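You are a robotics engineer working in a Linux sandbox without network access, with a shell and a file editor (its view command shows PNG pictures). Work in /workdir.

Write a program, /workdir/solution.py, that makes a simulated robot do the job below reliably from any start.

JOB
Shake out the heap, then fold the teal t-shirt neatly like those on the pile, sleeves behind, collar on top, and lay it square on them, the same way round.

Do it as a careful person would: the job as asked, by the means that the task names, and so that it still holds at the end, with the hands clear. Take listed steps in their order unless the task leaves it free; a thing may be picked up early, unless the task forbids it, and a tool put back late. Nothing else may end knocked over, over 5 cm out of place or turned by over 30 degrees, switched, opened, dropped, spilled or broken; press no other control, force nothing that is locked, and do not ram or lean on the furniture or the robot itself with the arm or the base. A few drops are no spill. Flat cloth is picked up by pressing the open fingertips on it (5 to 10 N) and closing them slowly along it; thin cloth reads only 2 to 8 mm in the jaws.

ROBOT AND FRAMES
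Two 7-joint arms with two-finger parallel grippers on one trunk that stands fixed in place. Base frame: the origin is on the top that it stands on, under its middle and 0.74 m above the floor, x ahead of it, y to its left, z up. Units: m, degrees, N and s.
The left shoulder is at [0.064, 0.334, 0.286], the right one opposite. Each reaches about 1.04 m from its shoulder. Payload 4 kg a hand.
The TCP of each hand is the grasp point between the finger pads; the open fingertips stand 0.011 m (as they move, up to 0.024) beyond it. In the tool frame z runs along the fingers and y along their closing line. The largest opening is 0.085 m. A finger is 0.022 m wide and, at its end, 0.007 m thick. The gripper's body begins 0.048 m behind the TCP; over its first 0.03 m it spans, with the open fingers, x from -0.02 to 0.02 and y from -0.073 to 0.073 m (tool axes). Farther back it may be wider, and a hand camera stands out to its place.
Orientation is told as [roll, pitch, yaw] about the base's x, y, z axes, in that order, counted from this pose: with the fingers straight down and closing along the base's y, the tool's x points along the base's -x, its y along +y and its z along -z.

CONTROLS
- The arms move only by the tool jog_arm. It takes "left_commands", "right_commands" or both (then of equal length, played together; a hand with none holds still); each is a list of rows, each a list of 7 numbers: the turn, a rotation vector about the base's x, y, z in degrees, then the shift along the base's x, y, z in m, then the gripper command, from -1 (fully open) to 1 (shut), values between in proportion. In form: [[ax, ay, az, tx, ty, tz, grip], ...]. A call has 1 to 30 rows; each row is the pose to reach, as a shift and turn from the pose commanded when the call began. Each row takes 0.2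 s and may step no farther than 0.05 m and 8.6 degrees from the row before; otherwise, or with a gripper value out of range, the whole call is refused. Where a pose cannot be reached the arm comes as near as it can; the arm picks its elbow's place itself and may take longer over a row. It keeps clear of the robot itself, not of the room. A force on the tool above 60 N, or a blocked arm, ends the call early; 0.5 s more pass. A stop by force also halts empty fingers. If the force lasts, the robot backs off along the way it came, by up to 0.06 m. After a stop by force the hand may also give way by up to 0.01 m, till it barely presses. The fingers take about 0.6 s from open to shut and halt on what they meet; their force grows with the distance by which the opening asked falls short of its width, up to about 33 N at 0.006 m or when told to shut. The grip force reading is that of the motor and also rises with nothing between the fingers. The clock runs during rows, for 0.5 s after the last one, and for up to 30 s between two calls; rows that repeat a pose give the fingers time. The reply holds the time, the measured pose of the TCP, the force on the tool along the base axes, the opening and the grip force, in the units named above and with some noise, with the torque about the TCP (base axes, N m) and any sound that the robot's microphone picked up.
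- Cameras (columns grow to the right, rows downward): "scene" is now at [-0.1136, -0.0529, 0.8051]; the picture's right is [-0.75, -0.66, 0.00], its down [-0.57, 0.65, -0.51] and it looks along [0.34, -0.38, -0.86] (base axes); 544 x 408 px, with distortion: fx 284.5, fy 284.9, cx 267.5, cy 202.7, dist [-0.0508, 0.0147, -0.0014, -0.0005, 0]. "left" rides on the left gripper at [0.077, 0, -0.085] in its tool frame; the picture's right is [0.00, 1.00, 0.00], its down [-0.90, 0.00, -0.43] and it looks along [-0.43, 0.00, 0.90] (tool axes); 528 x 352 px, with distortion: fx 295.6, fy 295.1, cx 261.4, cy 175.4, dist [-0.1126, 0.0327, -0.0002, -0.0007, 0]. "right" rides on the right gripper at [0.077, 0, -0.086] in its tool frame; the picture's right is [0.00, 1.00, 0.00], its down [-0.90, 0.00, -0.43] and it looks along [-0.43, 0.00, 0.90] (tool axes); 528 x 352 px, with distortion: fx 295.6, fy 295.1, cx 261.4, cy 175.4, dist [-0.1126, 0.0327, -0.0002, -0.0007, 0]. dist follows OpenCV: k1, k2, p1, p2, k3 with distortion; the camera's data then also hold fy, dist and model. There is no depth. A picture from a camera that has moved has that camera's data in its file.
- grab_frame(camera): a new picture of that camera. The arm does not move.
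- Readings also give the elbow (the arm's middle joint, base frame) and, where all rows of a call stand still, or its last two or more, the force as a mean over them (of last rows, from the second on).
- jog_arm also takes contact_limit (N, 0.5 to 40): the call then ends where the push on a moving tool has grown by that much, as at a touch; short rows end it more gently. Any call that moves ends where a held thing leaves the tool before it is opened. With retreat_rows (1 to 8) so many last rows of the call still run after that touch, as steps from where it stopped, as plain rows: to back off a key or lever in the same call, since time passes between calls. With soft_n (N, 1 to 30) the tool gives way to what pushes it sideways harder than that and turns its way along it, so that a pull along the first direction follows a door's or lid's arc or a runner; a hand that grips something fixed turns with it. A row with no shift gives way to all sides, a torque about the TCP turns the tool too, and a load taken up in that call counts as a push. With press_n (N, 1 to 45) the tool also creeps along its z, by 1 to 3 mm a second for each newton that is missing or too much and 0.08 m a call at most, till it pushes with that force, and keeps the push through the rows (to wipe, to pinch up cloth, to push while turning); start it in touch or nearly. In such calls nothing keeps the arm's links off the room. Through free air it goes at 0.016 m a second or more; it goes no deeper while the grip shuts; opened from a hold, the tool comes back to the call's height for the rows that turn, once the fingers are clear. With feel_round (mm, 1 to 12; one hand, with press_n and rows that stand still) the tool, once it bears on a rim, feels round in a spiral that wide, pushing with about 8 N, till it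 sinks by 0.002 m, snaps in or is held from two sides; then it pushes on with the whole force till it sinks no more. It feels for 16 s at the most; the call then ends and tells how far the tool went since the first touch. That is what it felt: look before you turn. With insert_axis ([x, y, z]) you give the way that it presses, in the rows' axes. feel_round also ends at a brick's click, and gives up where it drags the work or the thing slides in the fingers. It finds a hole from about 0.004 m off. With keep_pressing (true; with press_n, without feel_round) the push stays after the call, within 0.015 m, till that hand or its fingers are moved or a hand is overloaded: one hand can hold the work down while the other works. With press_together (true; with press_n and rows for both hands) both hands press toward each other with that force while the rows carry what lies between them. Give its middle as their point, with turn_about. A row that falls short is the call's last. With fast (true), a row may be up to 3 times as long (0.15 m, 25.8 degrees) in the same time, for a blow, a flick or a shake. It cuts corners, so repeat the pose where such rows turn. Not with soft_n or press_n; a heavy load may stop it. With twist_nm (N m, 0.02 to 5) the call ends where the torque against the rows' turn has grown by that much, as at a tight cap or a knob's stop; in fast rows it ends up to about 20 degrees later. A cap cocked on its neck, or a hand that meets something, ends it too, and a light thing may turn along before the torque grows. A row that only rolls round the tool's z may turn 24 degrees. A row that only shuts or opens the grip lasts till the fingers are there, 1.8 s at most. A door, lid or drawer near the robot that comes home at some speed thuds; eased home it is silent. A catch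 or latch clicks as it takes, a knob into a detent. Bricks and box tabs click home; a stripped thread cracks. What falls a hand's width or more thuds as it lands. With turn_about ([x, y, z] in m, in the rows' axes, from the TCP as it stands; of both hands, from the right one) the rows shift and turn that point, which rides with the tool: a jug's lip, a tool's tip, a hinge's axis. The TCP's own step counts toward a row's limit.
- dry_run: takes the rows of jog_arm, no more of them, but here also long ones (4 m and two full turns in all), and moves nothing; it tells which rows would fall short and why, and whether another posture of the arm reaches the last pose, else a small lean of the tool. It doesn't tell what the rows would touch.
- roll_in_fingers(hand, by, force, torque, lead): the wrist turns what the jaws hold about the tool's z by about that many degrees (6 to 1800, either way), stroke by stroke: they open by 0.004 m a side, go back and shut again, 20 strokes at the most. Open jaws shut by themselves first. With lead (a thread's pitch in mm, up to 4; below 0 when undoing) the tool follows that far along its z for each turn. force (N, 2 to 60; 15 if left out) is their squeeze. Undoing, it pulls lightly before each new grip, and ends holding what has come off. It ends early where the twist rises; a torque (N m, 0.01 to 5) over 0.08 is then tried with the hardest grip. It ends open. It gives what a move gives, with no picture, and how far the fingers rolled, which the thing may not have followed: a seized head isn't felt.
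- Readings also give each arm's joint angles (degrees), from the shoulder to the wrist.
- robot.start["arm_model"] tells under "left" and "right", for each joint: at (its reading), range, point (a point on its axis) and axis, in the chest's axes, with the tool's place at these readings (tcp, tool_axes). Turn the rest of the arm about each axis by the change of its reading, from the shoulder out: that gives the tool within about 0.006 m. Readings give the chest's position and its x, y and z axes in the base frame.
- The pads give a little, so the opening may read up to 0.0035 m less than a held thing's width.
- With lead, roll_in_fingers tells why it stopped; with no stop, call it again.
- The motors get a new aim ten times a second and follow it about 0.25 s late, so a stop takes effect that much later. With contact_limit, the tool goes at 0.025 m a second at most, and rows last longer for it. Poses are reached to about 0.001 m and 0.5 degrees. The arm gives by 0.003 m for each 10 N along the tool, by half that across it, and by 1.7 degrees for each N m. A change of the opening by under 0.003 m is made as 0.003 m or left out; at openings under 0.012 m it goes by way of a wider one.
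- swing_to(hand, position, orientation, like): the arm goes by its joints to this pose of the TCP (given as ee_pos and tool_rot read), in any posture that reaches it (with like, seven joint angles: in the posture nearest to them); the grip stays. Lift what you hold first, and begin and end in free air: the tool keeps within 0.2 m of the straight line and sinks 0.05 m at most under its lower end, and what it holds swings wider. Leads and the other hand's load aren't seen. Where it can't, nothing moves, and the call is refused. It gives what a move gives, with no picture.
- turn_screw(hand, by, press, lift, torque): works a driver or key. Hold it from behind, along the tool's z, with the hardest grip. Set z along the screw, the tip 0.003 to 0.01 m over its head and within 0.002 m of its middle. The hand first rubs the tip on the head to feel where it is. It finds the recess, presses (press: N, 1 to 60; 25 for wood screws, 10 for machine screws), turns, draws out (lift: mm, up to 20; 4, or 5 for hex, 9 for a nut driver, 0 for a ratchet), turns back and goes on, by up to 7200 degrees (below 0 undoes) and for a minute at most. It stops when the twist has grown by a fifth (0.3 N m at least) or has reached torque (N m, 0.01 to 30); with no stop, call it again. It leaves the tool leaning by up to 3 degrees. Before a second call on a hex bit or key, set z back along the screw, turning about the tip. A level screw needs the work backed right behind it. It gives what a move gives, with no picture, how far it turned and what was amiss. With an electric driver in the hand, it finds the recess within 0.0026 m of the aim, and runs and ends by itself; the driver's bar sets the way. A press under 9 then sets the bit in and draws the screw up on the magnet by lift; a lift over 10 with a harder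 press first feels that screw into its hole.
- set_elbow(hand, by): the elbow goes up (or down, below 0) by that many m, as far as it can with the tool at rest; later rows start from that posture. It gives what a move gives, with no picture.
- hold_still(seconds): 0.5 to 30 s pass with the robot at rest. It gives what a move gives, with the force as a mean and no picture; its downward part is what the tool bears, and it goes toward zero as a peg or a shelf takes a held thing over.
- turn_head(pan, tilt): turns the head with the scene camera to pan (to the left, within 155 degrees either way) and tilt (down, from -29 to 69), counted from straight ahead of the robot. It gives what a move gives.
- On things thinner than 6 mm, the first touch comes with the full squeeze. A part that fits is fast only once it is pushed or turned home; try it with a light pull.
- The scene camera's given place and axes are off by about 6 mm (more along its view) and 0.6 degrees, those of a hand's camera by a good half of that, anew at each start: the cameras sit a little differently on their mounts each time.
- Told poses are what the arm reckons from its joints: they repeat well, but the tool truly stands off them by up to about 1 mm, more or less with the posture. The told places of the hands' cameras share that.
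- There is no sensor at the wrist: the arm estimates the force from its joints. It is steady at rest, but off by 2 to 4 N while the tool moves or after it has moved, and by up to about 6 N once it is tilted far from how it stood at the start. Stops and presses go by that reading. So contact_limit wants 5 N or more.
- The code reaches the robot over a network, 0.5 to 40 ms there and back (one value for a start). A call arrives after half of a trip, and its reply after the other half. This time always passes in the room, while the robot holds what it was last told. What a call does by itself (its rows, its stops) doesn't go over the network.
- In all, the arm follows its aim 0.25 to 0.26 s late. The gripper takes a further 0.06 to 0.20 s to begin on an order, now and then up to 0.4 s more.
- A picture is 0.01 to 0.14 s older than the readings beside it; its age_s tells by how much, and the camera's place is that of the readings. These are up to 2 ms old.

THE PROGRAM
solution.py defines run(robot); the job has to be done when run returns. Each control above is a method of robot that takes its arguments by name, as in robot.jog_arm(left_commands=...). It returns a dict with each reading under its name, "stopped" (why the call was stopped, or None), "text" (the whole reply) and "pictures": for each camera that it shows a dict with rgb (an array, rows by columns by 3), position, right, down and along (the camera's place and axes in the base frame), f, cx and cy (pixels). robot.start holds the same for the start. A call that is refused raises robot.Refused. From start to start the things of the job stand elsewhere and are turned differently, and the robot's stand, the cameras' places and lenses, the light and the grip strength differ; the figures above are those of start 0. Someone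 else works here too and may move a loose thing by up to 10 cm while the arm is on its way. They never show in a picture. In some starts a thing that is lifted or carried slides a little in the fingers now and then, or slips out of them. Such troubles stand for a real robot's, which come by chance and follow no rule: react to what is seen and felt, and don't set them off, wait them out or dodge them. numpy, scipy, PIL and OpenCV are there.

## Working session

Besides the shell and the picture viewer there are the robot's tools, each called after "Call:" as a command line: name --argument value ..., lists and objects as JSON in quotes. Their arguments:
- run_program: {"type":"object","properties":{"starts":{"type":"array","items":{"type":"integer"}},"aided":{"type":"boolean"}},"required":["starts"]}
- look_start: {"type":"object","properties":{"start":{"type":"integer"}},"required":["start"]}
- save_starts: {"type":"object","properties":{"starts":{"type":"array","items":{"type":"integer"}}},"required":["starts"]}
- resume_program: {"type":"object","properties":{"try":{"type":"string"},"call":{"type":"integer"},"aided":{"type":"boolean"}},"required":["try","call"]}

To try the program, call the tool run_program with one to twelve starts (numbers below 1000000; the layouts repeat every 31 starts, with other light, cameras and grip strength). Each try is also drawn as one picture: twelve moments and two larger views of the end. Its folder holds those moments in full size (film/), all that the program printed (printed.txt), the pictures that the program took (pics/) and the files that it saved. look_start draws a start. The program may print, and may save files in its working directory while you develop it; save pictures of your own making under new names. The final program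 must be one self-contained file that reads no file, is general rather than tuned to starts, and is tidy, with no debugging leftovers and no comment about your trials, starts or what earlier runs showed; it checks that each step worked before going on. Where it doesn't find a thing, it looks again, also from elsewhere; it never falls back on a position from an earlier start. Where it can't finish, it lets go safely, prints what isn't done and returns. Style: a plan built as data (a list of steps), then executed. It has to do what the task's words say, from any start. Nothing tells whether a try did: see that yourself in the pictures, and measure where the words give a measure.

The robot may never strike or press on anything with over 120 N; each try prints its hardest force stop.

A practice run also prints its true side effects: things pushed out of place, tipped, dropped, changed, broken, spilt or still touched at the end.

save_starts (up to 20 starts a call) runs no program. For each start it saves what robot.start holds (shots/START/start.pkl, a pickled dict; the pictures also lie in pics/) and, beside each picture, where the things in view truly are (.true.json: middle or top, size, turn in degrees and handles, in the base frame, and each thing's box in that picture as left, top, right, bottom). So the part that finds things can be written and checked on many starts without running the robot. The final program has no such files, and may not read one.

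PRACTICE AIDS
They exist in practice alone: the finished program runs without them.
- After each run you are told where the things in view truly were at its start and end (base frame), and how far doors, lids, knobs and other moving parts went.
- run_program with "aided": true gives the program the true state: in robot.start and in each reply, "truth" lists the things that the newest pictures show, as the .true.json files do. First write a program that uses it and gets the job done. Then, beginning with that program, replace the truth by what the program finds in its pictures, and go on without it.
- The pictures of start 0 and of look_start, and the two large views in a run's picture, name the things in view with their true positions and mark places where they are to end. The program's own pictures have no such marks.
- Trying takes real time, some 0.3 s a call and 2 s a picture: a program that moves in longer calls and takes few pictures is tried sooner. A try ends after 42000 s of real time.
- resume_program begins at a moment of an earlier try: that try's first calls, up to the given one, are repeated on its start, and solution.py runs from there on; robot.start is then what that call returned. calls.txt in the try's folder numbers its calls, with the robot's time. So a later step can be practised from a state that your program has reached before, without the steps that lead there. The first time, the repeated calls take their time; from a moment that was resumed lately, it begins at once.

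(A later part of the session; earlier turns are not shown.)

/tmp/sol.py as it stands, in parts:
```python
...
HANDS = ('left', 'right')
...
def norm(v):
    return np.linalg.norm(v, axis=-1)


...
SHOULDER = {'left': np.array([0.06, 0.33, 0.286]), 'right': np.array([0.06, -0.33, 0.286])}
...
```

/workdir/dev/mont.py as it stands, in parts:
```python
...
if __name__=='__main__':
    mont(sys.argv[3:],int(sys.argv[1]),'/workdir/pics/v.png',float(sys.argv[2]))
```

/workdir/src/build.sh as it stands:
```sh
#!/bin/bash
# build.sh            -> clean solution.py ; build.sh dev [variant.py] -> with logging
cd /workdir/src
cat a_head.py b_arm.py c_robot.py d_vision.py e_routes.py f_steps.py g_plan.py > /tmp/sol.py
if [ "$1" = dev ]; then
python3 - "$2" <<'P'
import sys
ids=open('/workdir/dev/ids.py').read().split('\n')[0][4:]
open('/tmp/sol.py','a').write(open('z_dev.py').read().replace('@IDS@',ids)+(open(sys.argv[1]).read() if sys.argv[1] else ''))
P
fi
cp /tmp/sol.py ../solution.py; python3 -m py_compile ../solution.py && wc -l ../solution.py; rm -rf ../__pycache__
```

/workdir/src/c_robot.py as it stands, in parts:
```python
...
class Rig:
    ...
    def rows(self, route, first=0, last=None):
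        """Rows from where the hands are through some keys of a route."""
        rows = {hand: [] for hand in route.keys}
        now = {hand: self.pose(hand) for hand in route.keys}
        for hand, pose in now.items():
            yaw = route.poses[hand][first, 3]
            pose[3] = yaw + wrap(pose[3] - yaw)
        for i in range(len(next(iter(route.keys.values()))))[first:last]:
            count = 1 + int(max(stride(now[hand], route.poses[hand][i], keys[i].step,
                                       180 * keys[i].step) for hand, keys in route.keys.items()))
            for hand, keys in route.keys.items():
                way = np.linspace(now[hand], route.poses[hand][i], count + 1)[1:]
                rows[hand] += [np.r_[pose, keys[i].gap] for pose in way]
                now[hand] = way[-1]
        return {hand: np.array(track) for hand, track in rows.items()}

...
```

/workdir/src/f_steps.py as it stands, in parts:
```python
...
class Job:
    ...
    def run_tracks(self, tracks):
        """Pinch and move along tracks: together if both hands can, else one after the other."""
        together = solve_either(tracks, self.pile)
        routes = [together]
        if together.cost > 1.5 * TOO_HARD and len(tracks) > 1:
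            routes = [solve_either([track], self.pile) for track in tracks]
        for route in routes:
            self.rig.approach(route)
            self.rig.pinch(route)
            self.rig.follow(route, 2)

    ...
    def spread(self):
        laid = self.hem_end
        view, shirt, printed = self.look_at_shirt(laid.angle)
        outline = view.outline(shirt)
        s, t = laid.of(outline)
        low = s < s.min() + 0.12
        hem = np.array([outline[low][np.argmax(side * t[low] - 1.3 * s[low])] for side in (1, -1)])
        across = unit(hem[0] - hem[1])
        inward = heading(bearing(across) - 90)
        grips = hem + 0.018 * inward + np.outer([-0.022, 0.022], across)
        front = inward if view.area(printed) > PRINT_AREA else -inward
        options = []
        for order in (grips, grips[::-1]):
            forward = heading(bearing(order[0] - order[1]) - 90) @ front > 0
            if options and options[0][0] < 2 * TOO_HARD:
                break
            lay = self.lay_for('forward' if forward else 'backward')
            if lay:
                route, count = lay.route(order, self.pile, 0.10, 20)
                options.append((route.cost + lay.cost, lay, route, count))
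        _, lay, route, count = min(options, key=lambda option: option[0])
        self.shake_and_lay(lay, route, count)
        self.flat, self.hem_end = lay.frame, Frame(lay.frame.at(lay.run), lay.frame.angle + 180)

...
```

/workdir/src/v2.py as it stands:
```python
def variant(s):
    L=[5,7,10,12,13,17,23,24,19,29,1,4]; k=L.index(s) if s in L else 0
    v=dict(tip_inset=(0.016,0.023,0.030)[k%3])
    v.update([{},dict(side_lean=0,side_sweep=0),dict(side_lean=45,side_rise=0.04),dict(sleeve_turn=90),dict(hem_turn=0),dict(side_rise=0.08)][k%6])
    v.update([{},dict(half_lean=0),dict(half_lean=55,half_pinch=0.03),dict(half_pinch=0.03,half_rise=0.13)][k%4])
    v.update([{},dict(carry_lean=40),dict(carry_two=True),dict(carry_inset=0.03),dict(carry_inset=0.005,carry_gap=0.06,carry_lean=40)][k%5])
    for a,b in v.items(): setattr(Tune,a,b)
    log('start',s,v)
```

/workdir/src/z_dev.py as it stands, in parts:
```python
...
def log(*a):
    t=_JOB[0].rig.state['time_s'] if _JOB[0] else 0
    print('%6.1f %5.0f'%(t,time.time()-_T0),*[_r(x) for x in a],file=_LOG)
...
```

```bash
cd /workdir/src; sed -i 's/180 \* keys\[i\].step) for/155 * keys[i].step) for/' c_robot.py; sed -i 's/if together.cost > 1.5 \* TOO_HARD and/if together.cost > 3 * TOO_HARD and/' f_steps.py; ./build.sh dev v2.py;  OMP_NUM_THREADS=1 OPENBLAS_NUM_THREADS=1 python3 t_mock.py 10 23 29 26 2>&1 | cut -c1-150; grep -v "look\|fingers" /tmp/mock/29/log.txt | cut -c1-200 | head -24;  grep -v "look\|fingers" /tmp/mock/26/log.txt | cut -c1-200 | head -18
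```

```text
1411 ../solution.py
10 t 138.8 routes 2.8 6.2 1.5 4.7 52.5 12.7 
      106.4     5    MOCK strain l,r,crowd ([45.4, 0.1, 0.1], 20, 21) 
      111.1     5    MOCK strain l,r,crowd ([96.7, 0.2, 0.0], 1, 20)
23 t 134.0 routes 0.5 6.0 0.5 1.9 42.0 1.3 
      102.4     5    MOCK strain l,r,crowd ([131.5, 0.4, 1.0], 19, 20) 
      106.9     5    MOCK strain l,r,crowd ([185.7, 0.6, 0.4], 4, 19)
29 t 142.4 routes 9.2 17.0 0.8 0.2 10.7 12.3 
       63.7     5    MOCK strain l,r,crowd ([0.0, 0.0, 133.9], 2, 19) 
      123.8     5    MOCK strain l,r,crowd ([0.0, 5.8, 0.0], 1, 2) 
      124.7     5    MOCK strain l,r,crowd ([0.0, 5.8, 0.0], 0, 4)
26 t 131.4 routes 9.1 12.2 0.0 0.6 12.2 0.0 
       55.0     3    MOCK strain l,r,crowd ([0.0, 0.0, 131.6], 15, 20)
   0.0     0 start 29 {'tip_inset': 0.016, 'sleeve_turn': 90, 'half_lean': 0, 'carry_inset': 0.005, 'carry_gap': 0.06, 'carry_lean': 40}
   0.0     0 STEP ready
   7.0     0    swing_to left [0, 10, 0, 90, 0, 80, -0.0]
  14.0     0    swing_to right [0, 10, 0, 90, 0, 80, 0.0]
  14.0     0 STEP find
  21.0     2    pile [0.218, -0.525] -132.752 0.227 0.186 0.04
  23.4     3    lays {'shaken': ([0.474, -0.189], 147.248, False, 3.45), 'forward': ([0.167, 0.068], -42.752, True, 5.024)}
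  23.4     3 STEP shake
  25.3     3    route 9.2 l at [0.324, -0.297] yaw 304 lean 6/35 r at [0.518, -0.389] yaw 124 lean 0/35
  42.2     3    STOP jog_arm force
  42.2     3    taut 0.405 l w0.0040 g30 z0.355 F[0.0, 0.0, 0.0] r w0.0040 g30 z0.355 F[0.0, 0.0, 0.0]
  49.0     3 STEP spread
  51.3     5    route 17.0 l at [0.36, -0.277] yaw -112 lean 0/50 r at [0.504, -0.049] yaw -102 lean 6/22
  63.7     5    MOCK strain l,r,crowd ([0.0, 0.0, 133.9], 2, 19)
  70.9     5    STOP jog_arm force
  70.9     5    taut 0.337 l w0.0040 g30 z0.475 F[0.0, 0.0, 0.0] r w0.0040 g30 z0.475 F[0.0, 0.0, 0.0]
  78.6     5 STEP measure
  81.5     5    outline s 0.0 0.43 len 0.429 0.03:-118/118 0.06:-163/162 0.12:-192/194 0.18:-179/180 0.24:-160/160 0.30:-160/160 0.36:-160/160 0.40:-160/160
  81.5     5 STEP left side
  81.5     5    route 0.8 r at [0.331, -0.347] yaw 417 lean 6/30 l at [0.101, -0.158] yaw 237 lean 6/30
  93.8     5    outline s -0.0 0.43 len 0.429 0.03:-117/93 0.06:-163/91 0.12:-193/91 0.18:-179/91 0.24:-159/93 0.30:-161/91 0.36:-161/91 0.40:-159/91
  93.8     5 STEP right side
  93.8     5    route 0.2 r at [0.52, -0.051] yaw 417 lean 0/30 l at [0.253, 0.082] yaw 237 lean 0/30
 105.7     5    outline s -0.0 0.43 len 0.429 0.03:-92/92 0.06:-92/92 0.12:-92/92 0.18:-92/92 0.24:-92/92 0.30:-92/92 0.36:-92/92 0.40:-92/92
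   0.0     0 start 26 {'tip_inset': 0.016}
   0.0     0 STEP ready
   7.0     0    swing_to left [0, 10, 0, 90, 0, 80, -0.0]
  14.0     0    swing_to right [0, 10, 0, 90, 0, 80, 0.0]
  14.0     0 STEP find
  21.6     2    pile [0.348, -0.103] -36.821 0.226 0.185 0.04
  23.6     3    lays {'shaken': ([0.46, -0.187], 143.179, False, 5.806), 'forward': ([0.156, 0.141], -46.821, True, 17.933)}
  23.6     3 STEP shake
  25.6     3    route 9.1 l at [0.208, 0.211] yaw 26 lean 24/24 r at [0.088, 0.032] yaw 26 lean 12/22
  38.7     3    STOP jog_arm force
  38.7     3    taut 0.429 l w0.0040 g30 z0.355 F[0.0, 0.0, 0.0] r w0.0040 g30 z0.355 F[0.0, 0.0, 0.0]
  45.5     3 STEP spread
  48.1     3    route 12.2 l at [0.338, -0.266] yaw -127 lean 0/50 r at [0.501, -0.049] yaw -107 lean 6/22
  55.0     3    MOCK strain l,r,crowd ([0.0, 0.0, 131.6], 15, 20)
  66.8     3    STOP jog_arm force
  66.8     3    taut 0.338 l w0.0040 g30 z0.475 F[0.0, 0.0, 0.0] r w0.0040 g30 z0.475 F[0.0, 0.0, 0.0]
  74.4     3 STEP measure
  76.9     4    outline s 0.0 0.441 len 0.429 0.03:-118/118 0.06:-163/164 0.12:-194/192 0.18:-179/179 0.24:-160/160 0.30:-160/159 0.36:-160/160 0.40:-160/160
```

```bash
cd /workdir/src; python3 - <<'P'
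s=open('f_steps.py').read()
s=s.replace('''        options = []
        for order in (grips, grips[::-1]):
            forward''','''        options, homes = [], np.array([SHOULDER[hand][:2] for hand in HANDS])
        for order in sorted((grips, grips[::-1]), key=lambda order: (norm(order - homes) ** 2).sum()):
            forward''')
open('f_steps.py','w').write(s)
P
sed -i 's/L=\[5,7,10,12,13,17,23,24,19,29,1,4\]/L=[5,7,25,12,13,17,27,24,19,29,4,1]/' v2.py; ./build.sh dev v2.py;  OMP_NUM_THREADS=1 OPENBLAS_NUM_THREADS=1 python3 t_mock.py 25 27 29 26 4 1 2>&1 | cut -c1-150
```

```text
1411 ../solution.py
Giving up, as the cloth lies where the hands cannot get at it. Not done: lay it square on the pile; see that it lies square on the pile
25 t 141.7 routes 2.9 4.3 2.7 2.4 21.3 15.1 
      107.2     4    MOCK strain l,r,crowd ([4.9, 1.0, 0.2], 1, 2) 
      108.1     4    MOCK strain l,r,crowd ([4.9, 1.0, 0.2], 0, 4)
27 t 151.4 routes 4.3 5.5 0.5 2.5 2.3 7.0 430.8 426.7 430.2 
      131.0     6 TROUBLE the cloth lies where the hands cannot get at it -> None l w0.0850 g0 z0.334 F[0.0, 0.0, 0.0] r w0.0850 g0 z0.270 F[0.0, 0.0,
      140.8     6 TROUBLE the cloth lies where the hands cannot get at it -> None l w0.0850 g0 z0.270 F[0.0, 0.0, 0.0] r w0.0850 g0 z0.332 F[0.0, 0.0,
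      143.9     6    MOCK strain l,r,crowd ([0.0, 22.0, 0.0], 1, 20) 
      150.0     7 TROUBLE the cloth lies where the hands cannot get at it -> None l w0.0850 g0 z0.337 F[0.0, 0.0, 0.0] r w0.0850 g0 z0.270 F[0.0, 0.0,
29 t 140.4 routes 9.2 0.8 0.0 0.0 7.6 0.0
26 t 132.3 routes 9.1 12.2 0.0 0.6 12.2 0.0 
       55.8     4    MOCK strain l,r,crowd ([0.0, 0.0, 131.6], 15, 20)
4 t 126.7 routes 3.3 3.0 0.2 1.1 59.6 0.0 
      101.9     4    MOCK strain l,r,crowd ([32.6, 0.0, 0.0], 24, 25)
1 t 131.6 routes 10.9 4.3 0.1 0.3 13.8 0.0
```

```bash
cd /workdir/src; cat > v2.py <<'E'
def variant(s):
    S=[{},dict(side_lean=0,side_sweep=0),dict(side_lean=45,side_rise=0.04),dict(sleeve_turn=90),dict(hem_turn=0),dict(side_rise=0.08)]
    H=[{},dict(half_lean=0),dict(half_lean=50,half_pinch=0.03),dict(half_pinch=0.03,half_rise=0.13)]
    C=[{},dict(carry_lean=40),dict(carry_two=True),dict(carry_inset=0.03),dict(carry_inset=0.005,carry_gap=0.06,carry_lean=40)]
    T={5:(0,0,2,0),7:(1,1,1,1),25:(2,2,0,2),12:(0,3,0,3),13:(1,4,3,2),17:(2,5,1,4),27:(0,1,0,0),24:(1,2,1,3),19:(2,3,2,1),29:(0,4,3,4),4:(1,5,0,0),1:(2,0,1,0)}
    a,b,c,d=T.get(s,(1,0,0,0))
    v=dict(tip_inset=(0.016,0.023,0.030)[a],**S[b],**H[c],**C[d])
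    for a,b in v.items(): setattr(Tune,a,b)
    log('start',s,v)
E
./build.sh dev v2.py;  OMP_NUM_THREADS=1 OPENBLAS_NUM_THREADS=1 python3 t_mock.py 5 7 25 12 13 17 27 24 19 29 4 1 2>&1 | cut -c1-150
```

```text
1412 ../solution.py
Giving up, as I can't see the shirt. Not done: find the heap and the pile; shake out the heap; lay the shirt out face down; see that it lies flat; fol
5 t 144.4 routes 0.1 4.5 0.4 0.6 2.0 2.9 311.4 320.5 318.1 
      129.5     6 TROUBLE the cloth lies where the hands cannot get at it -> None l w0.0850 g0 z0.272 F[0.0, 0.0, 0.0] r w0.0850 g0 z0.335 F[0.0, 0.0,
      136.7     6 TROUBLE the cloth lies where the hands cannot get at it -> None l w0.0850 g0 z0.272 F[0.0, 0.0, 0.0] r w0.0850 g0 z0.451 F[0.0, 0.0,
      142.7     7 TROUBLE the cloth lies where the hands cannot get at it -> None l w0.0850 g0 z0.272 F[0.0, 0.0, 0.0] r w0.0850 g0 z0.453 F[0.0, 0.0,
7 t 131.1 routes 3.5 4.2 0.0 0.0 8.1 0.3
25 t 141.7 routes 2.9 4.3 2.7 2.4 13.6 15.1
12 t 134.6 routes 3.1 5.5 0.1 0.6 18.7 0.4 
       65.5     5    MOCK strain l,r,crowd ([0.1, 6.4, 0.0], 0, 7)
13 t 131.9 routes 0.5 4.6 0.0 0.0 16.5 12.3 
       62.4     5    MOCK strain l,r,crowd ([0.0, 11.8, 0.0], 0, 7)
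17 t 131.8 routes 2.1 5.1 0.4 1.0 4.0 1.5 
       63.3     5    MOCK strain l,r,crowd ([0.0, 4.1, 0.0], 0, 7)
27 t 133.4 routes 4.3 4.4 0.0 0.1 15.8 0.1 
       64.3     4    MOCK strain l,r,crowd ([0.0, 6.9, 0.0], 0, 7)
24 t 134.3 routes 5.2 4.5 1.2 1.2 5.3 0.9
19 t 134.1 routes 3.4 1.9 0.0 0.0 14.2 0.0
29 t 134.1 routes 9.2 0.8 0.0 0.0 14.1 0.0
4 t 124.5 routes 3.3 2.9 0.0 0.0 15.1 
      112.2     4 TROUBLE I can't see the shirt -> find l w0.0220 g0 z0.270 F[0.0, 0.0, 0.0] r w0.0850 g0 z0.335 F[0.0, 0.0, 0.0] 
      118.9     5 TROUBLE I can't see the shirt -> find l w0.0850 g0 z0.396 F[0.0, 0.0, 0.0] r w0.0850 g0 z0.395 F[0.0, 0.0, 0.0] 
      123.1     5 TROUBLE I can't see the shirt -> find l w0.0850 g0 z0.396 F[0.0, 0.0, 0.0] r w0.0850 g0 z0.395 F[0.0, 0.0, 0.0]
1 t 131.0 routes 10.9 4.3 0.1 0.3 10.8 0.0
```

```bash
cd /workdir/src; sed -i 's/T={5:(0,0,2,0)/T={5:(0,0,0,0)/' v2.py; ./build.sh dev v2.py
```

```text
1412 ../solution.py
```

Call:
run_program --starts '[5,7,25,12,13,17,27,24,19,29,4,1]' --aided true

```text
start 5: the program ran to its end; ended at 162 s after 63 calls; force stops 0; side effects: none; picture: runs/014_start5/film.png
truly, at the start (base frame, m): teal t-shirt middle [0.587, 0.054, 0.031], its own corners (two of the hem, then the upper outer ends) [[0.573, 0.13, 0.001], [0.589, 0.059, 0.002], [0.491, -0.006, 0.001], [0.657, 0.114, 0.001]], the middle of its top edge [0.571, -0.033, 0.005], 21% lying open; folded teal t-shirt middle [0.596, -0.239, 0.031], turned 180.0 degrees; folded teal t-shirt middle [0.586, -0.238, 0.01], turned 177.0 degrees
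truly, at the end (base frame, m): teal t-shirt middle [0.594, -0.239, 0.061], its own corners (two of the hem, then the upper outer ends) [[0.671, -0.339, 0.072], [0.602, -0.247, 0.043], [0.541, -0.33, 0.044], [0.588, -0.212, 0.065]], the middle of its top edge [0.631, -0.293, 0.099], 23% lying open; folded teal t-shirt middle [0.596, -0.239, 0.031], turned 180.0 degrees; folded teal t-shirt middle [0.586, -0.238, 0.01], turned 177.0 degrees

start 7: the program ran to its end; ended at 176 s after 65 calls; force stops 0; side effects: none; picture: runs/014_start7/film.png
truly, at the start (base frame, m): teal t-shirt middle [0.506, 0.031, 0.031], its own corners (two of the hem, then the upper outer ends) [[0.491, 0.107, 0.001], [0.508, 0.037, 0.002], [0.411, -0.031, 0.001], [0.575, 0.093, 0.001]], the middle of its top edge [0.492, -0.056, 0.005], 20% lying open; folded teal t-shirt middle [0.476, -0.238, 0.031], turned -174.0 degrees; folded teal t-shirt middle [0.471, -0.24, 0.01], turned -177.0 degrees
truly, at the end (base frame, m): teal t-shirt middle [0.468, -0.246, 0.063], its own corners (two of the hem, then the upper outer ends) [[0.545, -0.295, 0.044], [0.389, -0.344, 0.044], [0.447, -0.285, 0.064], [0.419, -0.236, 0.07]], the middle of its top edge [0.471, -0.342, 0.078], 22% lying open; folded teal t-shirt middle [0.476, -0.238, 0.031], turned -174.0 degrees; folded teal t-shirt middle [0.471, -0.24, 0.01], turned -177.0 degrees

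start 25: the program ran to its end; ended at 167 s after 64 calls; force stops 0; side effects: none; picture: runs/014_start25/film.png
truly, at the start (base frame, m): teal t-shirt middle [0.407, 0.058, 0.031], its own corners (two of the hem, then the upper outer ends) [[0.415, 0.136, 0.001], [0.411, 0.063, 0.002], [0.298, 0.027, 0.001], [0.492, 0.097, 0.001]], the middle of its top edge [0.368, -0.021, 0.005], 21% lying open; folded teal t-shirt middle [0.485, -0.232, 0.031], turned -177.0 degrees; folded teal t-shirt middle [0.478, -0.232, 0.01], turned -180.0 degrees
truly, at the end (base frame, m): teal t-shirt middle [0.259, 0.056, 0.02], its own corners (two of the hem, then the upper outer ends) [[0.163, -0.041, 0.018], [0.149, 0.066, 0.037], [0.298, 0.097, 0.059], [0.284, 0.048, 0.021]], the middle of its top edge [0.277, -0.013, 0.034], 25% lying open; folded teal t-shirt middle [0.485, -0.232, 0.031], turned -177.0 degrees; folded teal t-shirt middle [0.478, -0.232, 0.01], turned -180.0 degrees
Giving up, as the left hand caught no cloth. Not done: fold it in half, collar on top; lay it square on the pile; see that it lies square on the pile

start 12: the program ran to its end; ended at 156 s after 62 calls; force stops 0; side effects: none; picture: runs/014_start12/film.png
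truly, at the start (base frame, m): teal t-shirt middle [0.617, 0.063, 0.031], its own corners (two of the hem, then the upper outer ends) [[0.613, 0.141, 0.001], [0.62, 0.068, 0.002], [0.513, 0.017, 0.001], [0.695, 0.114, 0.001]], the middle of its top edge [0.589, -0.02, 0.005], 21% lying open; folded teal t-shirt middle [0.519, -0.213, 0.031], turned -177.0 degrees; folded teal t-shirt middle [0.511, -0.213, 0.01], turned -180.0 degrees
truly, at the end (base frame, m): teal t-shirt middle [0.403, 0.125, 0.011], its own corners (two of the hem, then the upper outer ends) [[0.563, 0.199, 0.025], [0.6, 0.07, 0.014], [0.296, 0.086, 0.024], [0.305, 0.162, 0.014]], the middle of its top edge [0.217, 0.139, 0.002], 39% lying open; folded teal t-shirt middle [0.511, -0.213, 0.01], turned -180.0 degrees; folded teal t-shirt middle [0.519, -0.213, 0.031], turned -177.0 degrees; yellow class paint pot middle [-0.142, 0.11, 0.022], turned -180.0 degrees; blue class paint pot middle [-0.142, 0.05, 0.022], turned -180.0 degrees
Giving up, as the right hand caught no cloth. Not done: fold it in half, collar on top; lay it square on the pile; see that it lies square on the pile

start 13: the program ran to its end; ended at 130 s after 52 calls; force stops 0; side effects: none; picture: runs/014_start13/film.png
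truly, at the start (base frame, m): teal t-shirt middle [0.509, 0.074, 0.031], its own corners (two of the hem, then the upper outer ends) [[0.5, 0.151, 0.001], [0.511, 0.079, 0.002], [0.409, 0.02, 0.001], [0.583, 0.13, 0.001]], the middle of its top edge [0.488, -0.012, 0.005], 20% lying open; folded teal t-shirt middle [0.578, -0.238, 0.031], turned -179.0 degrees; folded teal t-shirt middle [0.569, -0.237, 0.01], turned 178.0 degrees
truly, at the end (base frame, m): teal t-shirt middle [0.454, 0.053, 0.006], its own corners (two of the hem, then the upper outer ends) [[0.621, 0.204, 0.023], [0.673, 0.084, 0.002], [0.453, -0.176, 0.003], [0.379, -0.019, 0.01]], the middle of its top edge [0.26, -0.008, 0.002], 69% lying open; folded teal t-shirt middle [0.586, -0.245, 0.031], turned -178.0 degrees; folded teal t-shirt middle [0.577, -0.243, 0.01], turned 179.0 degrees
Giving up, as the right hand caught no cloth. Not done: fold the other side onto the back; fold it in half, collar on top; lay it square on the pile; see that it lies square on the pile

start 17: the program ran to its end; ended at 202 s after 68 calls; force stops 0; side effects: none; picture: runs/014_start17/film.png
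truly, at the start (base frame, m): teal t-shirt middle [0.523, 0.077, 0.031], its own corners (two of the hem, then the upper outer ends) [[0.525, 0.155, 0.001], [0.526, 0.082, 0.002], [0.416, 0.038, 0.001], [0.604, 0.122, 0.001]], the middle of its top edge [0.489, -0.004, 0.005], 20% lying open; folded teal t-shirt middle [0.503, -0.241, 0.031], turned 176.0 degrees; folded teal t-shirt middle [0.49, -0.239, 0.01], turned 173.0 degrees
truly, at the end (base frame, m): teal t-shirt middle [0.5, -0.237, 0.062], its own corners (two of the hem, then the upper outer ends) [[0.584, -0.347, 0.039], [0.422, -0.31, 0.056], [0.443, -0.267, 0.055], [0.5, -0.249, 0.072]], the middle of its top edge [0.5, -0.328, 0.058], 24% lying open; folded teal t-shirt middle [0.503, -0.241, 0.031], turned 176.0 degrees; folded teal t-shirt middle [0.49, -0.239, 0.01], turned 173.0 degrees

start 27: the program ran to its end; ended at 141 s after 58 calls; force stops 3, the hardest at 60 N; side effects: none; picture: runs/014_start27/film.png
truly, at the start (base frame, m): teal t-shirt middle [0.618, 0.065, 0.031], its own corners (two of the hem, then the upper outer ends) [[0.608, 0.142, 0.001], [0.62, 0.07, 0.002], [0.519, 0.01, 0.001], [0.692, 0.122, 0.001]], the middle of its top edge [0.597, -0.021, 0.005], 20% lying open; folded teal t-shirt middle [0.538, -0.21, 0.031], turned -172.0 degrees; folded teal t-shirt middle [0.535, -0.212, 0.01], turned -175.0 degrees
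truly, at the end (base frame, m): teal t-shirt middle [0.453, 0.066, 0.01], its own corners (two of the hem, then the upper outer ends) [[0.344, 0.326, 0.002], [0.446, 0.052, 0.025], [0.411, -0.125, 0.01], [0.32, 0.033, 0.005]], the middle of its top edge [0.554, -0.077, 0.009], 40% lying open; folded teal t-shirt middle [0.536, -0.213, 0.031], turned -172.0 degrees; folded teal t-shirt middle [0.531, -0.216, 0.01], turned -175.0 degrees
Giving up, as a move was stopped (stopped in row 2 (right hand): the force on the tool passed its limit at 60 N (the readings are from after the stop); the commanded pose is now the measured one). Not done: lay the shirt out face down; see that it lies flat; fold one side and its sleeve onto the back; fold the other side onto the back; fold it in half, collar on top; lay it square on the pile; see that it lies square on the pile

start 24: the program ran to its end; ended at 188 s after 67 calls; force stops 0; side effects: none; picture: runs/014_start24/film.png
truly, at the start (base frame, m): teal t-shirt middle [0.56, 0.091, 0.031], its own corners (two of the hem, then the upper outer ends) [[0.58, 0.167, 0.001], [0.565, 0.096, 0.002], [0.448, 0.077, 0.001], [0.65, 0.117, 0.001]], the middle of its top edge [0.51, 0.019, 0.005], 20% lying open; folded teal t-shirt middle [0.483, -0.236, 0.031], turned -174.0 degrees; folded teal t-shirt middle [0.478, -0.238, 0.01], turned -176.0 degrees
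truly, at the end (base frame, m): teal t-shirt middle [0.468, -0.226, 0.061], its own corners (two of the hem, then the upper outer ends) [[0.51, -0.319, 0.043], [0.498, -0.272, 0.082], [0.467, -0.249, 0.056], [0.505, -0.191, 0.063]], the middle of its top edge [0.483, -0.312, 0.099], 22% lying open; folded teal t-shirt middle [0.483, -0.236, 0.031], turned -174.0 degrees; folded teal t-shirt middle [0.478, -0.238, 0.01], turned -176.0 degrees

start 19: the program ran to its end; ended at 172 s after 63 calls; force stops 0; side effects: none; picture: runs/014_start19/film.png
truly, at the start (base frame, m): teal t-shirt middle [0.424, -0.28, 0.031], its own corners (two of the hem, then the upper outer ends) [[0.483, -0.229, 0.001], [0.429, -0.279, 0.002], [0.323, -0.228, 0.001], [0.512, -0.309, 0.001]], the middle of its top edge [0.341, -0.31, 0.005], 20% lying open; folded teal t-shirt middle [0.223, -0.47, 0.031], turned 131.0 degrees; folded teal t-shirt middle [0.216, -0.46, 0.01], turned 128.0 degrees
truly, at the end (base frame, m): teal t-shirt middle [0.231, -0.117, 0.026], its own corners (two of the hem, then the upper outer ends) [[0.108, -0.147, 0.02], [0.169, -0.032, 0.003], [0.265, -0.1, 0.03], [0.252, -0.141, 0.009]], the middle of its top edge [0.17, -0.154, 0.046], 21% lying open; folded teal t-shirt middle [0.223, -0.47, 0.031], turned 131.0 degrees; folded teal t-shirt middle [0.216, -0.46, 0.01], turned 128.0 degrees
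Giving up, as the left hand caught no cloth. Not done: fold it in half, collar on top; lay it square on the pile; see that it lies square on the pile

start 29: the program ran to its end; ended at 212 s after 73 calls; force stops 0; side effects: none; picture: runs/014_start29/film.png
truly, at the start (base frame, m): teal t-shirt middle [0.423, -0.352, 0.031], its own corners (two of the hem, then the upper outer ends) [[0.486, -0.305, 0.001], [0.429, -0.351, 0.002], [0.327, -0.293, 0.001], [0.509, -0.387, 0.001]], the middle of its top edge [0.339, -0.376, 0.005], 21% lying open; folded teal t-shirt middle [0.217, -0.526, 0.031], turned 137.0 degrees; folded teal t-shirt middle [0.212, -0.52, 0.01], turned 134.0 degrees
truly, at the end (base frame, m): teal t-shirt middle [0.345, -0.134, 0.009], its own corners (two of the hem, then the upper outer ends) [[0.112, -0.125, 0.033], [0.145, -0.086, 0.024], [0.443, -0.122, 0.014], [0.417, -0.156, 0.026]], the middle of its top edge [0.533, -0.187, 0.002], 49% lying open; folded teal t-shirt middle [0.217, -0.526, 0.031], turned 137.0 degrees; folded teal t-shirt middle [0.212, -0.52, 0.01], turned 134.0 degrees
Giving up, as the left hand caught no cloth. Not done: fold it in half, collar on top; lay it square on the pile; see that it lies square on the pile

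start 4: the program ran to its end; ended at 104 s after 43 calls; force stops 0; side effects: none; picture: runs/014_start4/film.png
truly, at the start (base frame, m): teal t-shirt middle [0.252, 0.08, 0.031], its own corners (two of the hem, then the upper outer ends) [[0.186, 0.121, 0.001], [0.249, 0.086, 0.002], [0.232, -0.031, 0.001], [0.254, 0.173, 0.001]], the middle of its top edge [0.306, 0.01, 0.005], 21% lying open; folded teal t-shirt middle [0.4, -0.13, 0.031], turned -128.0 degrees; folded teal t-shirt middle [0.399, -0.134, 0.01], turned -131.0 degrees
truly, at the end (base frame, m): teal t-shirt middle [0.362, -0.099, 0.019], its own corners (two of the hem, then the upper outer ends) [[0.6, -0.092, 0.026], [0.437, -0.34, 0.017], [0.138, -0.213, 0.005], [0.424, 0.103, 0.015]], the middle of its top edge [0.209, 0.014, 0.002], 84% lying open
Giving up, as the left hand fell short. Not done: shake out the heap; lay the shirt out face down; see that it lies flat; fold one side and its sleeve onto the back; fold the other side onto the back; fold it in half, collar on top; lay it square on the pile; see that it lies square on the pile

start 1: the program ran to its end; ended at 173 s after 71 calls; force stops 0; side effects: none; picture: runs/014_start1/film.png
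truly, at the start (base frame, m): teal t-shirt middle [0.184, 0.133, 0.031], its own corners (two of the hem, then the upper outer ends) [[0.118, 0.176, 0.001], [0.181, 0.139, 0.002], [0.162, 0.022, 0.001], [0.188, 0.226, 0.001]], the middle of its top edge [0.236, 0.062, 0.005], 20% lying open; folded teal t-shirt middle [0.359, -0.109, 0.031], turned -137.0 degrees; folded teal t-shirt middle [0.35, -0.116, 0.01], turned -140.0 degrees
truly, at the end (base frame, m): teal t-shirt middle [0.426, -0.19, 0.031], its own corners (two of the hem, then the upper outer ends) [[0.544, -0.153, 0.008], [0.423, -0.29, 0.0], [0.464, -0.228, 0.003], [0.429, -0.161, 0.056]], the middle of its top edge [0.519, -0.213, -0.038], 27% lying open; folded teal t-shirt middle [0.361, -0.081, 0.031], turned -137.0 degrees; folded teal t-shirt middle [0.346, -0.096, 0.01], turned -142.0 degrees
Giving up, as the right hand caught no cloth. Not done: lay it square on the pile; see that it lies square on the pile
```

```bash
cd /workdir; cat > dev/sheet.py <<'E'
"""sheet.py RUN start... : one row per start with its top views (cropped)"""
import sys,glob,cv2,numpy as np
run=sys.argv[1]; opts=dict(a.split('=') for a in sys.argv[2:] if '=' in a); starts=[a for a in sys.argv[2:] if '=' not in a]
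skip=int(opts.get('skip',3)); n=int(opts.get('n',7)); size=int(opts.get('size',230)); crop=int(opts.get('crop',65))
rows=[]
for s in starts:
    fs=sorted(glob.glob(f'/workdir/runs/{run}_start{s}/v*.png'))[skip:]
    if 'only' in opts: fs=[f for f in fs if any(k in f.split('/')[-1] for k in opts['only'].split(','))]
    ims=[]
    for f in fs[:n]:
        im=cv2.imread(f); im=cv2.resize(im[crop:-crop,crop:-crop],(size,size),interpolation=cv2.INTER_AREA if size<im.shape[0]-2*crop else cv2.INTER_CUBIC)
        cv2.putText(im,s+':'+f.split('/')[-1][1:-4],(2,12),0,0.42,(0,0,255),1); ims.append(im)
    rows.append(np.hstack(ims+[np.zeros((size,size,3),np.uint8)]*(n-len(ims))))
cv2.imwrite('/workdir/pics/v.png',np.vstack(rows))
E
python3 dev/sheet.py 014 5 7 12 13 17 24; cat runs/014_start7/log.txt | cut -c1-220 | grep -v "swing_to\|STEP ready"
```

```text
   0.0     0 start 7 {'tip_inset': 0.023, 'side_lean': 0, 'side_sweep': 0, 'half_lean': 0, 'carry_lean': 40}
  16.1    12 STEP find
  16.1    14    truth own [[0.491, 0.107, 0.001], [0.508, 0.037, 0.002], [0.411, -0.031, 0.001], [0.575, 0.093, 0.001]] neck [0.492, -0.056, 0.005] top 0.109 open 0.2
  20.1    19    truth own [[0.491, 0.107, 0.001], [0.508, 0.037, 0.002], [0.411, -0.031, 0.001], [0.575, 0.093, 0.001]] neck [0.492, -0.056, 0.005] top 0.109 open 0.2
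  20.1    19    look v01_find.png right eye [0.508, -0.101, 0.56]
  21.9    21    truth own [[0.491, 0.107, 0.001], [0.508, 0.037, 0.002], [0.411, -0.031, 0.001], [0.575, 0.093, 0.001]] neck [0.492, -0.056, 0.005] top 0.109 open 0.2
  21.9    21    look v02_find.png right eye [0.475, -0.234, 0.501]
  23.5    23    truth own [[0.491, 0.107, 0.001], [0.508, 0.037, 0.002], [0.411, -0.031, 0.001], [0.575, 0.093, 0.001]] neck [0.492, -0.056, 0.005] top 0.109 open 0.2
  23.5    23    pile [0.475, -0.236] -84.55 0.22 0.186 0.037
  26.4    27    lays {'shaken': ([0.191, -0.002], 25.45, True, 1.072), 'forward': ([0.162, 0.095], 5.45, True, 13.625)}
  26.4    27 STEP shake
  28.4    29    truth own [[0.491, 0.107, 0.001], [0.508, 0.037, 0.002], [0.411, -0.031, 0.001], [0.575, 0.093, 0.001]] neck [0.492, -0.056, 0.005] top 0.109 open 0.2
  28.4    29    look v03_shake.png right eye [0.495, 0.026, 0.38]
  28.4    30    route 3.4 l at [0.572, 0.095] yaw 40 lean 6/35 r at [0.42, -0.032] yaw 40 lean 0/0
  38.4   260    fingers l w0.0056 g18 z0.027 F[0.2, 1.8, 7.7] r w0.0067 g3 z0.026 F[0.4, -1.7, 6.9]
  40.5   343    fingers l w0.0056 g18 z0.027 F[0.1, 1.7, 8.0] r w0.0048 g25 z0.028 F[-0.5, -0.6, 0.6]
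  44.2   470    elbow off right 0.154 twist 70 [1.0, 29.1, -73.5, 80.1, 27.7, 90.8, 43.7]
  49.7   642    STOP jog_arm stopped in row 4 (left hand): the force on the tool changed by as much as was asked; the commanded pose now lies on the 
  49.7   642    elbow off right 0.164 twist 86 [-20.4, 28.2, -79.2, 84.3, 27.5, 89.9, 58.1]
  49.7   642    taut 0.427 l w0.0053 g17 z0.352 F[2.9, -0.8, 0.1] r w0.0043 g25 z0.353 F[-0.8, 1.9, 0.3]
  52.5   729    elbow off right 0.137 twist 85 [-17.7, 24.5, -72.2, 84.3, 23.2, 87.9, 61.7]
  52.5   730    truth own [[0.287, 0.23, 0.076], [0.414, -0.036, 0.074], [0.401, -0.139, 0.334], [0.215, 0.24, 0.337]] neck [0.329, 0.073, 0.225] top 0.349 open 0.22
  58.4   898    elbow off right 0.155 twist 87 [4.6, 54.9, -50.6, 73.6, 42.1, 70.3, 59.0]
  58.4   898 STEP spread
  61.5   905    truth own [[0.151, 0.183, 0.002], [0.294, -0.097, 0.008], [0.554, -0.046, 0.01], [0.392, 0.329, 0.014]] neck [0.373, 0.107, 0.002] top 0.028 open 0.67
  61.5   905    look v04_spread.png left eye [0.298, 0.115, 0.562]
  61.5   905    route 6.0 l at [0.18, 0.168] yaw 317 lean 18/18 r at [0.3, -0.067] yaw 127 lean 6/11
  63.8   907    elbow off right 0.175 twist 85 [2.9, 38.1, -56.6, 119.9, 39.1, 42.1, 43.7]
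  65.9   909    set_elbow right [27.0, 26.2, -19.8, 120.8, 4.4, 33.6, 78.6]
  69.6   986    fingers l w0.0043 g25 z0.027 F[0.3, 1.3, 6.3] r w0.0036 g25 z0.027 F[2.4, -1.5, 7.7]
  74.4  1099    STOP jog_arm stopped in row 1 (left hand): the force on the tool changed by as much as was asked; the commanded pose now lies on the 
  74.4  1099    taut 0.291 l w0.0043 g25 z0.472 F[1.9, -2.5, -1.3] r w0.0036 g25 z0.473 F[-0.1, 2.2, 0.3]
  77.1  1164    truth own [[0.267, 0.268, 0.441], [0.303, -0.047, 0.456], [0.336, -0.072, 0.128], [0.296, 0.289, 0.152]] neck [0.309, 0.102, 0.062] top 0.472 open 0.18
  83.4  1300 STEP measure
  85.8  1303    truth own [[0.568, 0.296, 0.01], [0.598, -0.005, 0.024], [0.342, -0.118, 0.002], [0.295, 0.321, 0.013]] neck [0.214, 0.092, 0.002] top 0.031 open 0.89
  85.8  1303    look v05_measure.png left eye [0.38, 0.109, 0.502]
  85.8  1303    outline s -0.001 0.418 len 0.407 0.03:-118/98 0.06:-169/165 0.12:-226/236 0.18:-167/211 0.24:-151/160 0.30:-156/157 0.36:-157/152 0.40:-153/155
  85.8  1303 STEP left side
  85.8  1303    route 7.1 r at [0.283, 0.307] yaw 8 lean 6/12 l at [0.574, 0.277] yaw 98 lean 6/6
  98.7  1479    fingers l w0.0060 g9 z0.026 F[-0.4, 0.7, 7.0] r w0.0036 g24 z0.027 F[1.4, -0.6, 6.8]
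 100.2  1521    fingers l w0.0053 g17 z0.027 F[0.3, -0.6, -0.9] r w0.0036 g24 z0.027 F[1.3, -0.6, 7.0]
 104.5  1636    elbow off left 0.132 twist 114 [39.8, 48.4, 47.3, 80.3, -36.6, 67.0, -86.6]
 107.3  1657    truth own [[0.582, 0.221, 0.027], [0.601, -0.005, 0.024], [0.34, -0.116, 0.002], [0.343, 0.053, 0.014]] neck [0.226, 0.11, 0.002] top 0.046 open 0.63
 107.3  1657    look v06_leftside.png right eye [0.317, -0.011, 0.56]
 107.3  1657    outline s 0.009 0.428 len 0.407 0.03:-98/78 0.06:-166/94 0.12:-229/90 0.18:-178/82 0.24:-156/71 0.30:-160/57 0.36:-164/60 0.40:-158/70
 107.3  1657 STEP right side
 107.3  1657    route 0.2 r at [0.346, -0.11] yaw 8 lean 0/11 l at [0.604, 0.005] yaw 278 lean 0/0
 119.1  1857    fingers l w0.0043 g25 z0.026 F[0.2, -0.8, 6.1] r w0.0043 g5 z0.026 F[-0.5, 0.9, 8.5]
 126.0  2052    fingers l w0.0043 g25 z0.026 F[0.2, -0.7, 6.2] r w0.0040 g8 z0.027 F[-0.1, -0.3, 1.4]
 132.9  2195    truth own [[0.58, 0.229, 0.022], [0.583, 0.085, 0.045], [0.306, 0.138, 0.018], [0.356, 0.068, 0.018]] neck [0.236, 0.093, 0.002] top 0.054 open 0.36
 132.9  2195    look v07_rightside.png left eye [0.425, 0.045, 0.563]
 132.9  2195    outline s 0.016 0.427 len 0.407 0.03:-62/59 0.06:-81/75 0.12:-65/77 0.18:-63/73 0.24:-63/64 0.30:-61/52 0.36:-67/64 0.40:-68/83
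 132.9  2195 STEP half
 132.9  2195    route 5.0 l at [0.24, 0.164] yaw 98 lean 6/11 r at [0.262, 0.019] yaw 278 lean 12/22
 139.6  2263    fingers l w0.0000 g20 z0.028 F[2.4, -0.3, 8.9] r w0.0029 g25 z0.028 F[1.4, 0.7, 7.7]
 139.6  2263 TROUBLE the left hand caught no cloth -> None l w0.0000 g20 z0.028 F[2.4, -0.3, 8.9] r w0.0029 g25 z0.028 F[1.4, 0.7, 7.7]
 141.9  2319 STEP half
 141.9  2319    route 5.0 l at [0.24, 0.164] yaw 98 lean 6/11 r at [0.262, 0.019] yaw 278 lean 12/22
 147.3  2425    fingers l w0.0043 g25 z0.028 F[1.8, 0.7, 7.8] r w0.0053 g24 z0.027 F[2.7, 0.4, 8.0]
 153.2  2600 STEP stack
 155.8  2611    truth own [[0.64, 0.239, 0.005], [0.599, 0.066, 0.018], [0.579, 0.123, 0.021], [0.554, 0.096, 0.037]] neck [0.628, 0.176, 0.049] top 0.055 open 0.21
 155.8  2611    look v08_stack.png left eye [0.532, 0.134, 0.443]
 155.8  2611    route 0.6 r at [0.478, 0.133] yaw 96 lean 0/40
 162.5  2695    fingers l w0.0852 g0 z0.270 F[0.2, 0.6, -0.3] r w0.0053 g17 z0.030 F[1.7, -0.8, 6.8]
 174.5  3032 STEP check
 176.3  3042    truth own [[0.545, -0.295, 0.044], [0.389, -0.344, 0.044], [0.447, -0.285, 0.064], [0.419, -0.236, 0.07]] neck [0.471, -0.342, 0.078] top 0.101 open 0.22
 176.3  3042    look v09_check.png right eye [0.474, -0.235, 0.441]
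 176.3  3042 END
```

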